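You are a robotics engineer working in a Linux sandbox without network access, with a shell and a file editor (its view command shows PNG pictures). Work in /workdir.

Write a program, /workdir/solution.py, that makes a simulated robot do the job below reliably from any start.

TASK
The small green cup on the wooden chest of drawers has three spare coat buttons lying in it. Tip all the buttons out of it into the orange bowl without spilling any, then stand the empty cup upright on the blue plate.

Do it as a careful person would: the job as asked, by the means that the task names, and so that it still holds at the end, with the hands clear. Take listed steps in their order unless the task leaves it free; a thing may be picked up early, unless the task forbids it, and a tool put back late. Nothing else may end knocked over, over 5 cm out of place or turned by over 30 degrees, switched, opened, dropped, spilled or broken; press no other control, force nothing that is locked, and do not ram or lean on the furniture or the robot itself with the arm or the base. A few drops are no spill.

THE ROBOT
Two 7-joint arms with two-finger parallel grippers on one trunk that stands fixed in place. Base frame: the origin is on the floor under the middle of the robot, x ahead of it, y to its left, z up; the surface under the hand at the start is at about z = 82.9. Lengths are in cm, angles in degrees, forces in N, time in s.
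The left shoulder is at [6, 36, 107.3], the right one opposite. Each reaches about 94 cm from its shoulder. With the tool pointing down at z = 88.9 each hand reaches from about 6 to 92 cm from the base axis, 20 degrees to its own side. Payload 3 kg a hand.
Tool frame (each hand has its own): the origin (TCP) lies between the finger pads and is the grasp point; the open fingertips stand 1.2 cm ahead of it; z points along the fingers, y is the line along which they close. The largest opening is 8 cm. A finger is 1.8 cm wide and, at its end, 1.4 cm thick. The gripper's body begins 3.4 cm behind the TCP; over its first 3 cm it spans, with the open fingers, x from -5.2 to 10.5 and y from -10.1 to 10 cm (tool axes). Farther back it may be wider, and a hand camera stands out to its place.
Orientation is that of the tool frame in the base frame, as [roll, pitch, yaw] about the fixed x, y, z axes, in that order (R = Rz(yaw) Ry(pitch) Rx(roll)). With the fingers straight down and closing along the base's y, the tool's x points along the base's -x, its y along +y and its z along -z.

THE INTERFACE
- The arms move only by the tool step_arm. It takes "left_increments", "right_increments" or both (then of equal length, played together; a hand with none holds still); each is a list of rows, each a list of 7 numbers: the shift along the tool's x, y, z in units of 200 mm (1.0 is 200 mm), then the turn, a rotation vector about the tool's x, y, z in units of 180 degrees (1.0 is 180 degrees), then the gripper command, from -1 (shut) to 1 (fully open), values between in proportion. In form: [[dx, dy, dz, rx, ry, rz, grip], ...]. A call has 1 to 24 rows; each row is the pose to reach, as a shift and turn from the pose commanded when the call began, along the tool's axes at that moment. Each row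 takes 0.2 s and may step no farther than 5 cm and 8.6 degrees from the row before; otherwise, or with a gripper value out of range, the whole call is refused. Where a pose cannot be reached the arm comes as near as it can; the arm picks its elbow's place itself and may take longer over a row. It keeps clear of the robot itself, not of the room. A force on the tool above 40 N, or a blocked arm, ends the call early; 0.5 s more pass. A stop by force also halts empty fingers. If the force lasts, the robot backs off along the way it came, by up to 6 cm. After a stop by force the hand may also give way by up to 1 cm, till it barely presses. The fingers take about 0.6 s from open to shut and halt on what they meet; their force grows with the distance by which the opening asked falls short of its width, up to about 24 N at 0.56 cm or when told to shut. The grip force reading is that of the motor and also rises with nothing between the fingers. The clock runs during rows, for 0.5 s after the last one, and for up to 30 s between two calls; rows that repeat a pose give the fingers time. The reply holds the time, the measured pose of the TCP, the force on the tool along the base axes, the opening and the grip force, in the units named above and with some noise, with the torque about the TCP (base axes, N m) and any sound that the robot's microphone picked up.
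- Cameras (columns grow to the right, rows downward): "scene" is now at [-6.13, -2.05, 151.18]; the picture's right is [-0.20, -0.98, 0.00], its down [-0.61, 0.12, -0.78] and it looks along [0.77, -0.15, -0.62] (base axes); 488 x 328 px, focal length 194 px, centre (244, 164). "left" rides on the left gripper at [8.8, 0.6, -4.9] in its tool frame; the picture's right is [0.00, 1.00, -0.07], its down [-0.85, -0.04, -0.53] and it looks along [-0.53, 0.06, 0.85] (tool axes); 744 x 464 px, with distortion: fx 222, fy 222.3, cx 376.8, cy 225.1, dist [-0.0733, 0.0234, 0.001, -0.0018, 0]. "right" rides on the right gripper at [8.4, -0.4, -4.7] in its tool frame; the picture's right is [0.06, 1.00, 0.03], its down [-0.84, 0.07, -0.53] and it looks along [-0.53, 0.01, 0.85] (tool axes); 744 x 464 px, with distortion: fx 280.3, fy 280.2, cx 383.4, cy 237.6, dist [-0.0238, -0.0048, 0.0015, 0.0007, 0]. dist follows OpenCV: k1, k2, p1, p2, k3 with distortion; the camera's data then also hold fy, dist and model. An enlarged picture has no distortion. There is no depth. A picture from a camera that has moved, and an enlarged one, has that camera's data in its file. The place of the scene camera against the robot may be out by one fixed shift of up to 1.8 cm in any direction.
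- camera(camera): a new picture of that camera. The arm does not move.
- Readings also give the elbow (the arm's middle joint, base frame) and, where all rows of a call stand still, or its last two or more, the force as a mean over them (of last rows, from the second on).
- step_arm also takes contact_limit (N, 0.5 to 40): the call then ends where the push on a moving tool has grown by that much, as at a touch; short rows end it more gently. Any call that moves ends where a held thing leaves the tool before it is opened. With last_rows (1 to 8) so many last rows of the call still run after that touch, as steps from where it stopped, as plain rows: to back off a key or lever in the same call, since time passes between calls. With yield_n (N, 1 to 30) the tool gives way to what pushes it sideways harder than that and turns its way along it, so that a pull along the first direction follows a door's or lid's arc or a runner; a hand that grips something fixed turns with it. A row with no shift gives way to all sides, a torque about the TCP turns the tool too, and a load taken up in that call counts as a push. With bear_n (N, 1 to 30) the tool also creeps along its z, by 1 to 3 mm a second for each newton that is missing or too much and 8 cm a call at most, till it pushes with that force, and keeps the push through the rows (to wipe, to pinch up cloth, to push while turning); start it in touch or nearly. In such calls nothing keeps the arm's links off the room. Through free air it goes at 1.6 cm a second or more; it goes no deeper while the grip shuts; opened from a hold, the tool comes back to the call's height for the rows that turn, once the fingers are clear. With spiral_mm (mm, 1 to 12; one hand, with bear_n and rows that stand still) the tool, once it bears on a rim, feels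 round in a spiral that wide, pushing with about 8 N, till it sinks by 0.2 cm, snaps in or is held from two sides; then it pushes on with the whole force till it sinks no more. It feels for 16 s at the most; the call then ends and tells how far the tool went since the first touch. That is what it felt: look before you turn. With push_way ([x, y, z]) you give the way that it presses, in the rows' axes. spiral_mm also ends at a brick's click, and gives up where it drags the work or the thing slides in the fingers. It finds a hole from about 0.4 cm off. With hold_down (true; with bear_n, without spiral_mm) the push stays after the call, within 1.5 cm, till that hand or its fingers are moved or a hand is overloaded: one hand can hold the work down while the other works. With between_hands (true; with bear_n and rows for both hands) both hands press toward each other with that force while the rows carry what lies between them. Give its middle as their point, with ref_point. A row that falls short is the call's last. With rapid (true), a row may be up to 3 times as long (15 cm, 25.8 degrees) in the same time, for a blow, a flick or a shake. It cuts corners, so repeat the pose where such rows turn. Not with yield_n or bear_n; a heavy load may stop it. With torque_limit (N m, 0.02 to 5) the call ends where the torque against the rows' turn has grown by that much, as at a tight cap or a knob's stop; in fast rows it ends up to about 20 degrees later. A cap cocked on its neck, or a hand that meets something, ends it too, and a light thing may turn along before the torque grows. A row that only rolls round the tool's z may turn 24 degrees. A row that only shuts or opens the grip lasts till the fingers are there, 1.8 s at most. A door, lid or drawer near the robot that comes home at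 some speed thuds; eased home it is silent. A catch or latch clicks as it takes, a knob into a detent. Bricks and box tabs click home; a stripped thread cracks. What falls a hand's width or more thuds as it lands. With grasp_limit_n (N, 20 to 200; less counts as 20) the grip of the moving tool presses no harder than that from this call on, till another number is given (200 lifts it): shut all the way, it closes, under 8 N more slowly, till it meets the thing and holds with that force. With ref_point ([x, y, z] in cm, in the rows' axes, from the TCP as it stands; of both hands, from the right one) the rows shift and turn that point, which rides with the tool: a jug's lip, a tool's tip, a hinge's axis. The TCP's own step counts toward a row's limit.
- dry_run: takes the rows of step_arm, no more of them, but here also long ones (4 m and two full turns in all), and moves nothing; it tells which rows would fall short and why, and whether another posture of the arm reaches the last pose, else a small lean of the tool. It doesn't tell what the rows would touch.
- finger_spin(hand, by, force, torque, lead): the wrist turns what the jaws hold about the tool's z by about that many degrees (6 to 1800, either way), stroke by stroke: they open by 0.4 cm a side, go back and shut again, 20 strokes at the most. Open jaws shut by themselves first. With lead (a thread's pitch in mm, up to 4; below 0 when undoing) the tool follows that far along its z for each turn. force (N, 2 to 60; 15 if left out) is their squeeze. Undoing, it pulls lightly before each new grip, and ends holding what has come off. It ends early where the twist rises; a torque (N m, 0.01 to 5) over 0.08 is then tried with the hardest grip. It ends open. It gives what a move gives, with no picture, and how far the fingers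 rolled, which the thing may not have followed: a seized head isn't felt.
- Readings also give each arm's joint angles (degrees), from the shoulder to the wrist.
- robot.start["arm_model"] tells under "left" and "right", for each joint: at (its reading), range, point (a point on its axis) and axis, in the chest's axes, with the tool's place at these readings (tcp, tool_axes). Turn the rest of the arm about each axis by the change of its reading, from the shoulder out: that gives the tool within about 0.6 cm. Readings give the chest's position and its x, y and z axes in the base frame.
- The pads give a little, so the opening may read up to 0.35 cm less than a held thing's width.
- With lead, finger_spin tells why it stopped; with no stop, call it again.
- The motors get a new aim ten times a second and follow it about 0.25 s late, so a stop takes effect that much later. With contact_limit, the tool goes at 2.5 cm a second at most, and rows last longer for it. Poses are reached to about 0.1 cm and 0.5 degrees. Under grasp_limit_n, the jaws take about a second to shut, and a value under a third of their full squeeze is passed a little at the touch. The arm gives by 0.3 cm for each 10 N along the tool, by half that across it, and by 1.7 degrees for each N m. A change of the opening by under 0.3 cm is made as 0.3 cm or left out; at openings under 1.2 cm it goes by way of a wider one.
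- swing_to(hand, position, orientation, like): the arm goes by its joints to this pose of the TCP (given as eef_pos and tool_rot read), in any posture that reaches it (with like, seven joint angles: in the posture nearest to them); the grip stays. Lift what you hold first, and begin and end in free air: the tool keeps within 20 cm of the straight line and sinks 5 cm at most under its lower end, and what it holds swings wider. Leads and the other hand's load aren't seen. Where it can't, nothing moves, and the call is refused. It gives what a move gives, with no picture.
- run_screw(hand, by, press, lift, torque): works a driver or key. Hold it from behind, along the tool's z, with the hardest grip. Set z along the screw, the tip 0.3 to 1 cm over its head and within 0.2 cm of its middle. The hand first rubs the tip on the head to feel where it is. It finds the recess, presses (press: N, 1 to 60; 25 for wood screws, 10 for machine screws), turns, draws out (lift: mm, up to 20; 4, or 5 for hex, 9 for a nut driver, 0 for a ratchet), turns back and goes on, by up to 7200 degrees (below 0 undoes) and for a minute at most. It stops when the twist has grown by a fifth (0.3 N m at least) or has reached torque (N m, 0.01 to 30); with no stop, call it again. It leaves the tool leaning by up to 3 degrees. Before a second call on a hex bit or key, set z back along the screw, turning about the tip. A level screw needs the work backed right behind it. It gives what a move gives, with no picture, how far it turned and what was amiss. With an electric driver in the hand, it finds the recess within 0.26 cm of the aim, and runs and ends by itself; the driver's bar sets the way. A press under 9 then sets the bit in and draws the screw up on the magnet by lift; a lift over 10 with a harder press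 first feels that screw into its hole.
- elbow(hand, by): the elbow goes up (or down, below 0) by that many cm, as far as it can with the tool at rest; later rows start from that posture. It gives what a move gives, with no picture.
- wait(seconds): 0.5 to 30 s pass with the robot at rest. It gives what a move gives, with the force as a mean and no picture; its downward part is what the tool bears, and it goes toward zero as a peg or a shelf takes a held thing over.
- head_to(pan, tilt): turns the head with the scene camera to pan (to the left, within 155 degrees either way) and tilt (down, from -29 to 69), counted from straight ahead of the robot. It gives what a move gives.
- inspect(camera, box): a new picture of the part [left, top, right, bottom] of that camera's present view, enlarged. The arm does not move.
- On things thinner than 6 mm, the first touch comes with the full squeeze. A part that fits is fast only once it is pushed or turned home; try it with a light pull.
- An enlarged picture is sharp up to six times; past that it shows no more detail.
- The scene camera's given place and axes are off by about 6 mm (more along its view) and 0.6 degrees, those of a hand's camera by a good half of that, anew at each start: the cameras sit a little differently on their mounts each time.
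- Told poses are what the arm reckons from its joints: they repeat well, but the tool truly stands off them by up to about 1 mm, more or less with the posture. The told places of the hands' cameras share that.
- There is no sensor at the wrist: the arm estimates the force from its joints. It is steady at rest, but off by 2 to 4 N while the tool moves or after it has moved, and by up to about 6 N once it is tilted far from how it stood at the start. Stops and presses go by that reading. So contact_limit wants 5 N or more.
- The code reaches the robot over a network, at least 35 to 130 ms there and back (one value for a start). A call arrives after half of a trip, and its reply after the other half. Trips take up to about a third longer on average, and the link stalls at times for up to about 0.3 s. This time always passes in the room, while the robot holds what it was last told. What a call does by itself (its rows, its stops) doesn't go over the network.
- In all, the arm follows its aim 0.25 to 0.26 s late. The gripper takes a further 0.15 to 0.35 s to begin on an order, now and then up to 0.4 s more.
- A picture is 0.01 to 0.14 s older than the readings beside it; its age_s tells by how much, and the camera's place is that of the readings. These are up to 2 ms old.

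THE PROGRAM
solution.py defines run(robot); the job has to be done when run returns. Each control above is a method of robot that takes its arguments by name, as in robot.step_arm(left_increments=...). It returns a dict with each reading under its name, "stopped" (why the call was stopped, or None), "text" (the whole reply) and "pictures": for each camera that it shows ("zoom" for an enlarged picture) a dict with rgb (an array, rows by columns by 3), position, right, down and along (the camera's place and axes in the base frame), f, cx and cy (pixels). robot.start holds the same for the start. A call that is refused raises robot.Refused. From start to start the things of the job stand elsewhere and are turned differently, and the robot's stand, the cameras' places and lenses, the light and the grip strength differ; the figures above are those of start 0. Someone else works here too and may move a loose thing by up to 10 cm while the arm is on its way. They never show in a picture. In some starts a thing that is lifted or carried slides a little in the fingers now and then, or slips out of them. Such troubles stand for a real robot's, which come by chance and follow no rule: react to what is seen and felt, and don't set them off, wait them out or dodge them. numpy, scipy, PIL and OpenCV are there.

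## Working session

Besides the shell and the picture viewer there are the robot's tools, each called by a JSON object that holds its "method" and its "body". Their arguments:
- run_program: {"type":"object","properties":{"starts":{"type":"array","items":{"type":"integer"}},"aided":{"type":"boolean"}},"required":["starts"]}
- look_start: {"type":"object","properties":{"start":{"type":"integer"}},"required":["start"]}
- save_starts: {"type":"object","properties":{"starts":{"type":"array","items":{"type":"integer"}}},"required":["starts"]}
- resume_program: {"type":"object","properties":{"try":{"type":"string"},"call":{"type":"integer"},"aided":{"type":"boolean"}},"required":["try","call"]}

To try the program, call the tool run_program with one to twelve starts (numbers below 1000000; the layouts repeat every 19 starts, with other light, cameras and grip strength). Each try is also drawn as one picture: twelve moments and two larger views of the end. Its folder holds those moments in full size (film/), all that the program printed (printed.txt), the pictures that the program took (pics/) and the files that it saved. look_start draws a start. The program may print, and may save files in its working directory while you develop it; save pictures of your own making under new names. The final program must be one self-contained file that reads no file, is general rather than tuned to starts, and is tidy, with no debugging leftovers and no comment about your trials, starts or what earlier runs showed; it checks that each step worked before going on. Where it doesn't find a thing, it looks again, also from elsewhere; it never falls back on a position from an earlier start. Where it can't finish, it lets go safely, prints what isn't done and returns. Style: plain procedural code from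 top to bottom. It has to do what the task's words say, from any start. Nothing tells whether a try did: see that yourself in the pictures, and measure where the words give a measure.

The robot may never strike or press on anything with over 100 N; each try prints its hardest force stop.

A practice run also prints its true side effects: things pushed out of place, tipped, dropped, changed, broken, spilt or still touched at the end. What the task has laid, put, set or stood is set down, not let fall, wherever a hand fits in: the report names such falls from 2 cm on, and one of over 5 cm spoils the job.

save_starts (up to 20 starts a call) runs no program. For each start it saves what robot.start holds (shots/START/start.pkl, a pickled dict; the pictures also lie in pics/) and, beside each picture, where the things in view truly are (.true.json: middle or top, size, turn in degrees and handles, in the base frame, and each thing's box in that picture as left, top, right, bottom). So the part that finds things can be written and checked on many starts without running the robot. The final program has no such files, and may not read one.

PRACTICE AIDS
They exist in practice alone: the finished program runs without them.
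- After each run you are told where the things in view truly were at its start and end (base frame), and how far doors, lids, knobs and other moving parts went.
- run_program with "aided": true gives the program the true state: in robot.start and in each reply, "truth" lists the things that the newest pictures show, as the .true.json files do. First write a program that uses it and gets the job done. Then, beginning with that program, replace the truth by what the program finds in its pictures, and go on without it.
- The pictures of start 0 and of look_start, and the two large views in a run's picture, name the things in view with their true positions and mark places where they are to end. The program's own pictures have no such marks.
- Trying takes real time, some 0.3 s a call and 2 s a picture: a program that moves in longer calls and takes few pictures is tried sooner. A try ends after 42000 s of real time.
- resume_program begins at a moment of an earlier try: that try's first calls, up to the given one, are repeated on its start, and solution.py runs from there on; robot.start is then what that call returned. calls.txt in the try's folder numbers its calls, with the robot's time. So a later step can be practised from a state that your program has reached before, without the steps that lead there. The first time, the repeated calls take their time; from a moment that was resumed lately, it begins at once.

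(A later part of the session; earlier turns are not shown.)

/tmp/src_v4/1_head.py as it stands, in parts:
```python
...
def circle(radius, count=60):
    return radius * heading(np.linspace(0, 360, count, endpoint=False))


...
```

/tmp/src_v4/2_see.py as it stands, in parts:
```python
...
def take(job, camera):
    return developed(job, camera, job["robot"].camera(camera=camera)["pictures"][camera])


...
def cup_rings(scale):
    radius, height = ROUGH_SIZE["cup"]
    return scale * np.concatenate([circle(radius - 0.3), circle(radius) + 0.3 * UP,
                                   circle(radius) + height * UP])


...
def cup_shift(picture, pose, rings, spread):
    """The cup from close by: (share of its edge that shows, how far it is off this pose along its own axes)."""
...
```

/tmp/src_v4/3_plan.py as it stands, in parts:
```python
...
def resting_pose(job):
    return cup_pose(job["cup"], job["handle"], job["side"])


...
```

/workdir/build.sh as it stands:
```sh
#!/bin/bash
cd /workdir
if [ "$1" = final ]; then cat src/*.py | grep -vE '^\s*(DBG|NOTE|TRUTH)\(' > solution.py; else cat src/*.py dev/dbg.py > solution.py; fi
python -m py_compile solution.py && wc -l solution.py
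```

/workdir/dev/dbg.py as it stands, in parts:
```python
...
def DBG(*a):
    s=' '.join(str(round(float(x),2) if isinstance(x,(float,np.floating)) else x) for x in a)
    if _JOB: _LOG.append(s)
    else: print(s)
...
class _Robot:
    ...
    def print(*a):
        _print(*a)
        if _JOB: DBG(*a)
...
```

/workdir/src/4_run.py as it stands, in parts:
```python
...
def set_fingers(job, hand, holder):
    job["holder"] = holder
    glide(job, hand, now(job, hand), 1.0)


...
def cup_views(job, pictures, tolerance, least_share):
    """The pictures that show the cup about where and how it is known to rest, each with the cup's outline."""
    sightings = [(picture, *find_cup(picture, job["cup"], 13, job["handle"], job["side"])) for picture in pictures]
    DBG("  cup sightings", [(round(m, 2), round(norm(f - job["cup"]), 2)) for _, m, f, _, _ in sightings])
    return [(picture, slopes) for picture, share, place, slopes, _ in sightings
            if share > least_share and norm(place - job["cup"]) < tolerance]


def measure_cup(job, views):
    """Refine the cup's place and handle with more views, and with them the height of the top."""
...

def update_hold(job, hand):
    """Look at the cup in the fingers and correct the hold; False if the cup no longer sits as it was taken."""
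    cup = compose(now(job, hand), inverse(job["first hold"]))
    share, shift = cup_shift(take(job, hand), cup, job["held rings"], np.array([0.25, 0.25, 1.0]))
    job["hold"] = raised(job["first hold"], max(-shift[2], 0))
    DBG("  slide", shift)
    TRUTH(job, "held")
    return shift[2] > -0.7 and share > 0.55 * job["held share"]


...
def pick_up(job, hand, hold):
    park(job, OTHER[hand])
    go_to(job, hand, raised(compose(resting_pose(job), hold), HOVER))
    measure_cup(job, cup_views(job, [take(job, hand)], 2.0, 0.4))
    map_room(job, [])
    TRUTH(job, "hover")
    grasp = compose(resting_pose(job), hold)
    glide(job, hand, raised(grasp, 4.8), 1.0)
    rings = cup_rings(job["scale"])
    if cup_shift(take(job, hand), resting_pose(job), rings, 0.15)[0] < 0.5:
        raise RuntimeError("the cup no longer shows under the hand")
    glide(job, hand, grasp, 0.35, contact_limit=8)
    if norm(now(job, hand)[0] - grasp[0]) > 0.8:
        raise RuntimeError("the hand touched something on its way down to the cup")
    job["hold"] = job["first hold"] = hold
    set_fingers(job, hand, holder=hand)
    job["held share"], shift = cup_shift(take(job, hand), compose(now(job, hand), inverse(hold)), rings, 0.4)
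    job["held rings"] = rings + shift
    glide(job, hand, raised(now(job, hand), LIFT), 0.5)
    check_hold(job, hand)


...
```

View /workdir/pics/a.png

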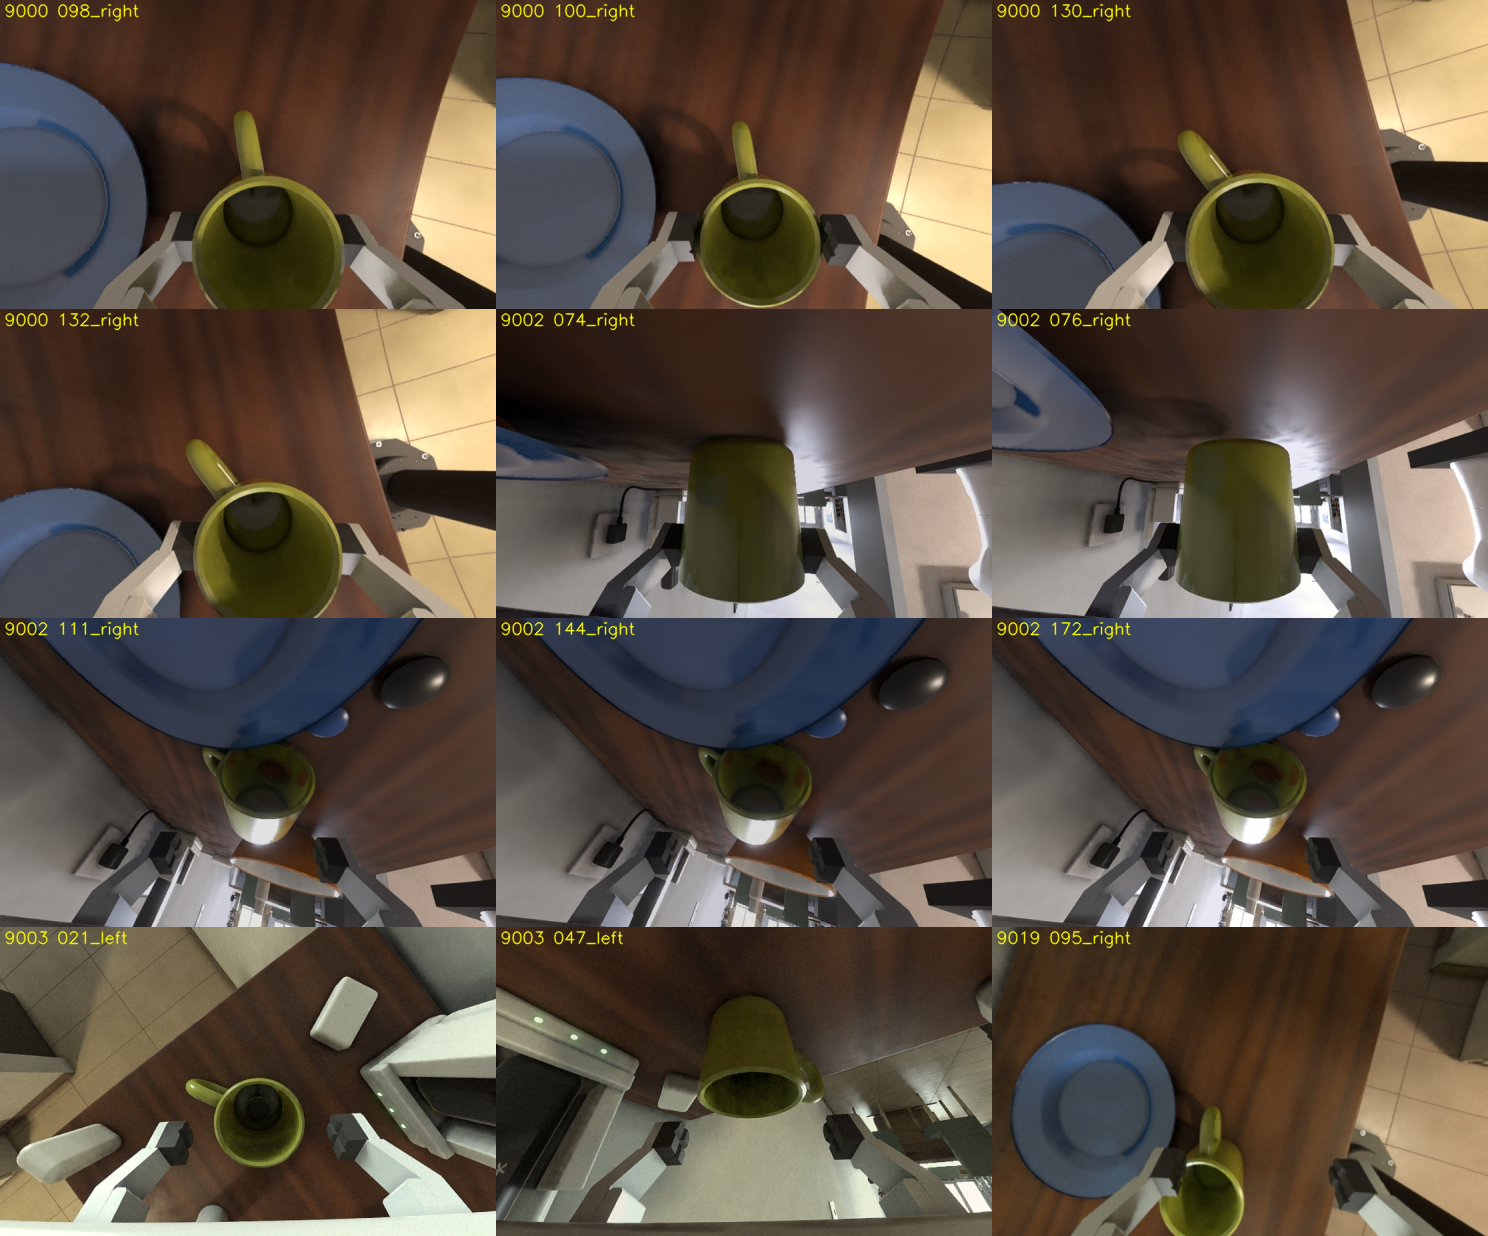

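```bash
cd /workdir && grep -n "def pick_up" -A28 src/4_run.py && python - <<'E'
def sub(p,a,b):
    s=open(p).read(); assert s.count(a)==1,a; open(p,'w').write(s.replace(a,b))
p='src/4_run.py'
sub(p,'''    measure_cup(job, cup_views(job, [take(job, hand)], 2.0, 0.4))
''','''    picture = take(job, hand)
    measure_cup(job, cup_views(job, [picture], 2.0, 0.4))
''')
sub(p,'''    rings = cup_rings(job["scale"])
    if cup_shift(take(job, hand), resting_pose(job), rings, 0.15)[0] < 0.5:
        raise RuntimeError("the cup no longer shows under the hand")
''','''    check_unmoved(job, picture, take(job, hand))
''')
sub(p,'''    set_fingers(job, hand, holder=hand)
''','''    set_fingers(job, hand, holder=hand)
    rings = cup_rings(job["scale"])
''')
sub(p,'''def update_hold(job, hand):''','''def check_unmoved(job, earlier, later):
    """Two close pictures by one camera must show the resting cup at the same place."""
    rings = cup_rings(job["scale"])
    share, shift = cup_shift(earlier, resting_pose(job), rings, 0.4)
    DBG("  unmoved", share, shift, cup_shift(later, resting_pose(job), rings + shift, 0.15)[0], cup_shift(later, resting_pose(job), rings, 0.15)[0], [round(cup_shift(later, resting_pose(job), rings + shift + d, 0.15)[0], 2) for d in circle(3.0, 6)])
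    if cup_shift(later, resting_pose(job), rings + shift, 0.15)[0] < 0.65 * share:
        raise RuntimeError("the cup no longer shows under the hand")


def update_hold(job, hand):''')
E
./build.sh
```

```text
236:def pick_up(job, hand, hold):
237-    park(job, OTHER[hand])
238-    go_to(job, hand, raised(compose(resting_pose(job), hold), HOVER))
239-    measure_cup(job, cup_views(job, [take(job, hand)], 2.0, 0.4))
240-    map_room(job, [])
241-    TRUTH(job, "hover")
242-    grasp = compose(resting_pose(job), hold)
243-    glide(job, hand, raised(grasp, 4.8), 1.0)
244-    rings = cup_rings(job["scale"])
245-    if cup_shift(take(job, hand), resting_pose(job), rings, 0.15)[0] < 0.5:
246-        raise RuntimeError("the cup no longer shows under the hand")
247-    glide(job, hand, grasp, 0.35, contact_limit=8)
248-    if norm(now(job, hand)[0] - grasp[0]) > 0.8:
249-        raise RuntimeError("the hand touched something on its way down to the cup")
250-    job["hold"] = job["first hold"] = hold
251-    set_fingers(job, hand, holder=hand)
252-    job["held share"], shift = cup_shift(take(job, hand), compose(now(job, hand), inverse(hold)), rings, 0.4)
253-    job["held rings"] = rings + shift
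254-    glide(job, hand, raised(now(job, hand), LIFT), 0.5)
255-    check_hold(job, hand)
256-
257-
258-def bring_over_bowl(job, hand, final_tilt):
259-    """Carry the cup over the bowl and tip it to the brink; returns the whole path of the tipping."""
260-    unsure = True
261-    for _ in range(4):
262-        _, path, route = choose_pour(job, hand, job["hold"], now(job, hand), final_tilt)
263-        if route is None:
264-            break
1339 solution.py
```

{"method": "run_program", "body": {"starts": [9003,9019,8009,9002,9000,8023], "aided": true}}

```text
start 9003: the program ran to its end; ended at 173 s after 118 calls; force stops 0; side effects: none; picture: runs/046_start9003/film.png
truly, at the start (base frame, cm): cup middle [85.9, 36.0, 85.2], turned 117.0 degrees; muesli bowl middle [78.1, 11.1, 85.0], turned -131.0 degrees; side plate middle [87.0, -24.6, 83.1], turned -21.0 degrees
truly, at the end (base frame, cm): cup middle [88.5, -23.5, 85.7], turned 32.0 degrees; muesli bowl middle [78.1, 11.1, 85.0], turned -131.0 degrees; coat button middle [75.9, 11.8, 82.8], turned 103.0 degrees; coat button middle [79.2, 13.1, 82.8], turned 117.0 degrees; coat button middle [77.1, 9.9, 83.1], turned -30.0 degrees; side plate middle [87.0, -24.6, 83.1], turned -21.0 degrees; earphone case middle [71.3, 42.4, 85.4], turned 110.0 degrees
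truly, parts that move: top left pine drawer slides from 0 (shut) to 314 (open) mm: 45 at the start, 45 to 45 on the way, 45 at the end; top right pine drawer slides from 0 (shut) to 314 (open) mm: 38.2 at the start, 38.2 to 38.2 on the way, 38.2 at the end
Done: all 3 buttons lie in the bowl.
Done: the cup stands upright on the plate.

start 9019: the program ran to its end; ended at 155 s after 110 calls; force stops 0; side effects: none; picture: runs/046_start9019/film.png
truly, at the start (base frame, cm): cup middle [81.0, 31.7, 85.5], turned -34.0 degrees; muesli bowl middle [70.7, 3.3, 85.3], turned 138.0 degrees; side plate middle [84.2, -18.2, 83.4], turned -154.0 degrees; hand cream bottle middle [62.6, 31.9, 87.0], turned 132.0 degrees; earphone case middle [60.9, 39.5, 83.2], turned 160.0 degrees; cordless phone middle [93.4, 27.8, 96.9], turned -88.0 degrees
truly, at the end (base frame, cm): cup middle [85.6, -19.4, 86.0], turned -44.0 degrees; muesli bowl middle [70.7, 3.3, 85.3], turned 138.0 degrees; coat button middle [68.9, 4.9, 83.1], turned -103.0 degrees; coat button middle [72.7, 2.0, 83.1], turned 86.0 degrees; coat button middle [70.3, 1.1, 83.1], turned 38.0 degrees; side plate middle [84.2, -18.2, 83.4], turned -154.0 degrees; hand cream bottle middle [62.6, 31.9, 87.0], turned 132.0 degrees; earphone case middle [60.9, 39.5, 83.2], turned 160.0 degrees
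truly, parts that move: top left pine drawer slides from 0 (shut) to 314 (open) mm: 0 at the start, 0 to 0 on the way, 0 at the end; top right pine drawer slides from 0 (shut) to 314 (open) mm: 0 at the start, 0 to 0 on the way, 0 at the end
Done: all 3 buttons lie in the bowl.
Done: the cup stands upright on the plate.

start 8009: the program ran to its end; ended at 153 s after 88 calls; force stops 0; side effects: hall cup tipped; hall cup was dropped, not set down; picture: runs/046_start8009/film.png
truly, at the start (base frame, cm): cup middle [73.0, 17.3, 86.4], turned -128.0 degrees; muesli bowl middle [61.5, 0.3, 86.2], turned -128.0 degrees; coat button middle [74.1, 18.7, 85.0], turned -148.0 degrees; side plate middle [78.0, -23.9, 84.3], turned 96.0 degrees; hand cream bottle middle [67.0, 25.2, 88.2], turned -174.0 degrees
truly, at the end (base frame, cm): cup middle [67.5, 20.9, 85.5], turned -135.0 degrees; muesli bowl middle [61.5, 0.3, 86.2], turned -128.0 degrees; side plate middle [78.0, -23.9, 84.3], turned 96.0 degrees; earphone case middle [65.7, 35.9, 86.6], turned 127.0 degrees; hand cream bottle middle [65.8, 26.2, 88.2], turned -175.0 degrees
truly, parts that move: top left pine drawer slides from 0 (shut) to 314 (open) mm: 0 at the start, 0 to 0 on the way, 0 at the end
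Trouble: the cup is not between the fingers
Trouble: no clear way to take the cup and go on with it
Trouble: it cannot be made out how the cup stands or lies
Trouble: no clear way to take the cup and go on with it
Trouble: no clear way to take the cup and go on with it
Trouble: no clear way to take the cup and go on with it
Not done: the buttons have not been tipped into the bowl.
Not done: standing the cup on the plate.

start 9002: the program ran to its end; ended at 178 s after 126 calls; force stops 0; side effects: none; picture: runs/046_start9002/film.png
truly, at the start (base frame, cm): cup middle [81.2, 19.5, 85.5], turned 20.0 degrees; muesli bowl middle [77.8, 6.0, 85.3], turned -180.0 degrees; side plate middle [89.6, -20.0, 83.4], turned 42.0 degrees; hand cream bottle middle [75.4, 35.1, 87.7], turned 151.0 degrees
truly, at the end (base frame, cm): cup middle [91.4, -17.0, 86.0], turned 71.0 degrees; muesli bowl middle [77.8, 6.0, 85.3], turned -180.0 degrees; coat button middle [78.6, 4.8, 83.1], turned -145.0 degrees; coat button middle [77.5, 7.5, 83.1], turned 50.0 degrees; coat button middle [79.4, 4.2, 83.6], turned -87.0 degrees; side plate middle [89.6, -20.0, 83.4], turned 42.0 degrees
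truly, parts that move: top left pine drawer slides from 0 (shut) to 314 (open) mm: 0 at the start, 0 to 0 on the way, 0 at the end; top right pine drawer slides from 0 (shut) to 314 (open) mm: 0 at the start, 0 to 0 on the way, 0 at the end
Done: all 3 buttons lie in the bowl.
Done: the cup stands upright on the plate.

start 9000: the program ran to its end; ended at 151 s after 109 calls; force stops 0; side effects: none; picture: runs/046_start9000/film.png
truly, at the start (base frame, cm): cup middle [81.0, 31.7, 85.5], turned -34.0 degrees; muesli bowl middle [70.7, 3.3, 85.3], turned 138.0 degrees; side plate middle [84.2, -18.2, 83.4], turned -154.0 degrees; hand cream bottle middle [62.6, 31.9, 87.0], turned 132.0 degrees; earphone case middle [60.9, 39.5, 83.2], turned 160.0 degrees
truly, at the end (base frame, cm): cup middle [85.7, -19.7, 86.0], turned -45.0 degrees; muesli bowl middle [70.7, 3.3, 85.3], turned 138.0 degrees; coat button middle [72.4, 2.2, 83.1], turned -155.0 degrees; coat button middle [69.2, 4.0, 83.1], turned 172.0 degrees; coat button middle [70.0, 1.4, 83.1], turned -123.0 degrees; side plate middle [84.2, -18.2, 83.4], turned -154.0 degrees; hand cream bottle middle [62.6, 31.9, 87.0], turned 132.0 degrees; earphone case middle [60.9, 39.5, 83.2], turned 160.0 degrees
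truly, parts that move: top left pine drawer slides from 0 (shut) to 314 (open) mm: 0 at the start, 0 to 0 on the way, 0 at the end; top right pine drawer slides from 0 (shut) to 314 (open) mm: 0 at the start, 0 to 0 on the way, 0 at the end
Done: all 3 buttons lie in the bowl.
Done: the cup stands upright on the plate.

start 8023: the program ran to its end; ended at 106 s after 78 calls; force stops 0; side effects: none; picture: runs/046_start8023/film.png
truly, at the start (base frame, cm): cup middle [68.3, 13.2, 85.3], turned -3.0 degrees; muesli bowl middle [54.2, -5.1, 85.1], turned 130.0 degrees; coat button middle [66.4, 13.3, 83.9], turned -23.0 degrees; side plate middle [87.2, -12.1, 83.1], turned -126.0 degrees; cordless phone middle [65.7, 25.7, 95.7], turned -46.0 degrees; phone charger middle [66.3, 26.2, 90.0], turned -46.0 degrees; phone charger plug middle [80.7, 20.7, 92.5], turned -46.0 degrees; hand cream bottle middle [42.9, 7.8, 86.7], turned -126.0 degrees; travel adapter middle [56.6, 34.2, 83.1], turned -173.0 degrees; phone charger cord middle [77.3, 20.8, 84.2]; earphone case middle [33.2, 13.6, 83.0], turned 164.0 degrees
truly, at the end (base frame, cm): cup middle [87.3, -14.8, 85.8], turned -75.0 degrees; muesli bowl middle [54.2, -5.1, 85.1], turned 130.0 degrees; coat button middle [54.4, -7.0, 82.9], turned -78.0 degrees; coat button middle [52.1, -6.2, 82.9], turned -178.0 degrees; coat button middle [52.2, -3.7, 82.9], turned 102.0 degrees; side plate middle [87.2, -12.1, 83.1], turned -126.0 degrees; cordless phone middle [65.7, 25.7, 95.7], turned -46.0 degrees; earphone case middle [33.2, 13.6, 83.0], turned 164.0 degrees; hand cream bottle middle [42.9, 7.8, 86.7], turned -126.0 degrees; travel adapter middle [56.6, 34.2,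 83.1], turned -173.0 degrees
truly, parts that move: top left pine drawer slides from 0 (shut) to 314 (open) mm: 44.2 at the start, 44.2 to 44.2 on the way, 44.2 at the end; top right pine drawer slides from 0 (shut) to 314 (open) mm: 0 at the start, 0 to 0 on the way, 0 at the end
Done: all 3 buttons lie in the bowl.
Done: the cup stands upright on the plate.
```

```bash
cd /workdir && for d in runs/046_*; do echo $d; grep -h "unmoved [0-9]\|err hover\|Trouble" $d/log.txt | sed 's/ bowl.*//' | cut -c1-150; done
```

```text
runs/046_start8009
  err hover cup [ 0.01 -0.07 -0.15] 2.0 1.02
  unmoved 0.8 [-0.24 -0.11 -0.12] 0.76 0.76 [0.69, 0.26, 0.15, 0.53, 0.23, 0.27]
Trouble: the cup is not between the fingers
Trouble: no clear way to take the cup and go on with it
Trouble: it cannot be made out how the cup stands or lies
Trouble: no clear way to take the cup and go on with it
Trouble: no clear way to take the cup and go on with it
Trouble: no clear way to take the cup and go on with it
runs/046_start8023
  err hover cup [0.05 0.02 0.19] -1.0 1.03
  unmoved 0.8 [-0.1   0.25 -0.43] 0.79 0.64 [0.2, 0.24, 0.32, 0.14, 0.15, 0.24]
runs/046_start9000
  err hover cup [-0.03 -0.19  0.14] 2.0 1.01
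  unmoved 1.0 [-0.49  0.13 -0.19] 0.99 0.99 [0.51, 0.14, 0.21, 0.53, 0.13, 0.22]
  err hover cup [-0.12 -0.24 -0.21] 1.0 1.04
  unmoved 0.98 [-0.15  0.01 -0.3 ] 0.96 0.93 [0.11, 0.08, 0.06, 0.1, 0.08, 0.09]
runs/046_start9002
  err hover cup [-0.05 -0.03  0.21] 0.0 1.01
  unmoved 0.86 [-0.27 -0.67 -0.5 ] 0.84 0.84 [0.12, 0.12, 0.09, 0.1, 0.18, 0.14]
  err hover cup [-0.4  -0.17  0.5 ] -1.0 1.0
  unmoved 1.0 [ 0.15 -0.03 -0.3 ] 1.0 1.0 [0.54, 0.15, 0.14, 0.42, 0.15, 0.23]
runs/046_start9003
  err hover cup [ 0.07  0.05 -0.11] -11.0 1.0
  unmoved 0.97 [ 0.34 -1.06  0.41] 0.96 0.82 [0.11, 0.13, 0.09, 0.13, 0.11, 0.05]
  err hover cup [0.12 0.19 0.08] -1.0 1.0
  unmoved 0.97 [-0.15 -0.45  0.12] 0.97 0.99 [0.5, 0.21, 0.12, 0.46, 0.19, 0.15]
runs/046_start9019
  err hover cup [-0.03 -0.11  0.09] 0.0 1.02
  unmoved 0.99 [ 0.21 -0.36 -0.18] 1.0 1.0 [0.52, 0.17, 0.17, 0.37, 0.14, 0.22]
  err hover cup [-0.14 -0.25  0.89] 0.0 1.02
  unmoved 0.94 [-0.18  0.32  0.06] 0.92 0.93 [0.13, 0.08, 0.07, 0.11, 0.08, 0.09]
```

```bash
cd /workdir && sed -i 's/< 0.65 \* share:/< 0.7 * share:/' src/4_run.py && python - <<'E'
import glob,os,re
for d in sorted(glob.glob('runs/0*')):
    f=d+'/log.txt' if os.path.exists(d+'/log.txt') else d+'/printed.txt'
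    if not os.path.exists(f): continue
    L=open(f).read().splitlines()
    for i,l in enumerate(L):
        if 'left the tool' in l and l.strip().startswith('t '):
            prev=[x for x in L[:i] if x.strip().startswith('t ')][-1]
            plan=([x for x in L[:i] if x.startswith('plan')] or [''])[-1]
            after='\n'.join(L[i:i+40])
            g=lambda s:re.sub(r' F .*','',s.strip())
            print(os.path.basename(d),plan[5:38],'|',g(prev),'->',g(l),'| LYING' if 'lying' in after else '| ?', 'thud' if 'thud' in l else '')
E
grep -l "not between" runs/*/printed.txt | wc -l; grep -l "has slid" runs/*/printed.txt | wc -l; ls runs | wc -l
```

```text
010_start0 right yaw 172.5 lean 45 direct Tr | t 55.3 r [75.35  6.03 90.25] w 6.32 23.5 -> t 57.6 r [76.15  4.92 97.32] w 0.0 17.8 | ? 
010_start0 right yaw 172.5 lean 45 direct Tr | t 109.7 r [75.32  6.24 90.21] w 6.29 24.4 -> t 112.1 r [76.13  5.44 97.11] w 0.0 18.8 | ? 
010_start0 right yaw 187.5 lean 45 direct Tr | t 165.9 r [75.18  6.77 90.33] w 6.18 24.1 -> t 170.2 r [83.8  -6.38 97.49] w 0.0 0.2 | ? 
011_start19 left yaw 150.0 lean 0 direct Fals | t 58.5 l [74.81  5.7  91.47] w 6.2 39.1 -> t 61.0 l [74.61  5.55 92.73] w 0.0 30.8 | ? 
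014_start3 right yaw -232.5 lean -50.0 direc | t 116.0 r [70.61 15.88 88.87] w 6.16 43.6 -> t 118.0 r [64.33  7.97 90.09] w 2.52 5.8 | ? 
016_start404 left yaw -142.5 lean -20.0 direct | t 38.2 l [66.44 13.26 88.57] w 6.29 19.2 -> t 40.7 l [69.67  7.22 90.77] w 1.29 0.0 | ? 
017_start0 right yaw 52.5 lean 43.0 direct T | t 327.6 r [77.41  5.2  90.31] w 6.23 23.7 -> t 329.5 r [77.56  4.65 94.52] w 1.19 0.1 | ? 
019_start0 right yaw 52.5 lean 43.0 direct T | t 45.3 r [75.08  6.44 90.32] w 6.21 24.2 -> t 47.1 r [75.21  6.06 97.61] w 0.0 0.1 | ? 
020_start20 right yaw -225.0 lean 43.0 direct | t 81.9 r [67.13 23.57 90.84] w 6.29 23.8 -> t 84.2 r [67.04 22.98 97.58] w 2.6 0.2 | ? 
021_start3 left yaw -172.5 lean 43.0 direct  | t 27.9 l [81.94 11.95 87.86] w 6.28 43.7 -> t 29.8 l [81.95 12.   89.87] w 3.82 0.1 | ? 
021_start32 left yaw 37.5 lean 0.0 direct Fal | t 34.7 l [79.4  33.03 88.21] w 6.25 26.3 -> t 37.8 l [68.93 19.62 90.23] w 0.0 15.5 | ? 
021_start32 right yaw -30.0 lean 43.0 direct  | t 122.7 r [65.39 17.23 90.46] w 6.36 0.1 -> t 123.7 r [65.35 17.27 90.34] w 0.0 18.7 | ? 
021_start32 right yaw -30.0 lean 43.0 direct  | t 169.6 r [65.1  17.27 90.34] w 6.25 25.5 -> t 171.5 r [65.29 16.57 96.94] w 1.02 0.0 | ? 
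021_start808 right yaw -157.5 lean 43.0 direct | t 40.1 r [73.98 18.44 94.12] w 6.2 31.4 -> t 41.5 r [70.05 11.8  95.57] w 3.13 0.1 | ? 
027_start5000 left yaw -142.5 lean 43.0 direct  | t 31.0 l [82.1  11.95 89.12] w 6.32 26.3 -> t 32.9 l [82.02 11.31 95.68] w 2.16 0.1 | ? 
028_start6058 left yaw -52.5 lean 20.0 direct F | t 35.5 l [86.76 34.47 88.05] w 6.12 26.7 -> t 37.8 l [86.85 34.25 96.03] w 1.19 0.0 | ? 
035_start5000 left yaw -127.5 lean -72.0 direct | t 74.2 l [71.84 13.93 90.31] w 6.26 0.0 -> t 74.8 l [71.86 13.93 90.19] w 1.26 0.0 | ? 
036_start6008 right yaw -52.5 lean 43.0 direct  | t 142.6 r [67.07 -9.71 90.24] w 6.21 26.0 -> t 144.4 r [67.17 -9.03 96.57] w 1.23 0.2 | ? 
036_start6008 right yaw -52.5 lean 43.0 direct  | t 185.5 r [67.76  3.26 97.42] w 6.27 0.5 -> t 186.3 r [67.73  3.22 97.48] w 1.23 0.1 | ? 
036_start6012 right yaw -52.5 lean 43.0 direct  | t 148.0 r [ 65.28 -19.41  86.6 ] w 6.18 23.9 -> t 150.2 r [ 65.33 -19.35  95.24] w 2.88 0.1 | LYING 
036_start6015 right yaw 30.0 lean 43.0 direct T | t 49.5 r [70.2   9.79 91.65] w 6.23 31.4 -> t 50.9 r [71.04  8.64 92.27] w 3.36 0.1 | LYING 
043_start8009 right yaw 45.0 lean 43.0 direct T | t 132.8 r [77.4  10.33 90.38] w 6.32 32.9 -> t 135.3 r [76.97 10.03 97.46] w 1.29 0.1 | LYING 
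043_start8023 right yaw -232.5 lean 43.0 direct | t 39.4 r [66.61 13.17 89.41] w 6.2 41.3 -> t 41.1 r [66.59 13.15 96.42] w 2.89 0.1 | ? 
046_start8009 right yaw -165.0 lean 43.0 direct | t 43.3 r [74.26 18.61 94.05] w 6.36 0.0 -> t 44.1 r [74.27 18.6  94.1 ] w 1.9 0.0 | LYING 
26
12
241
```

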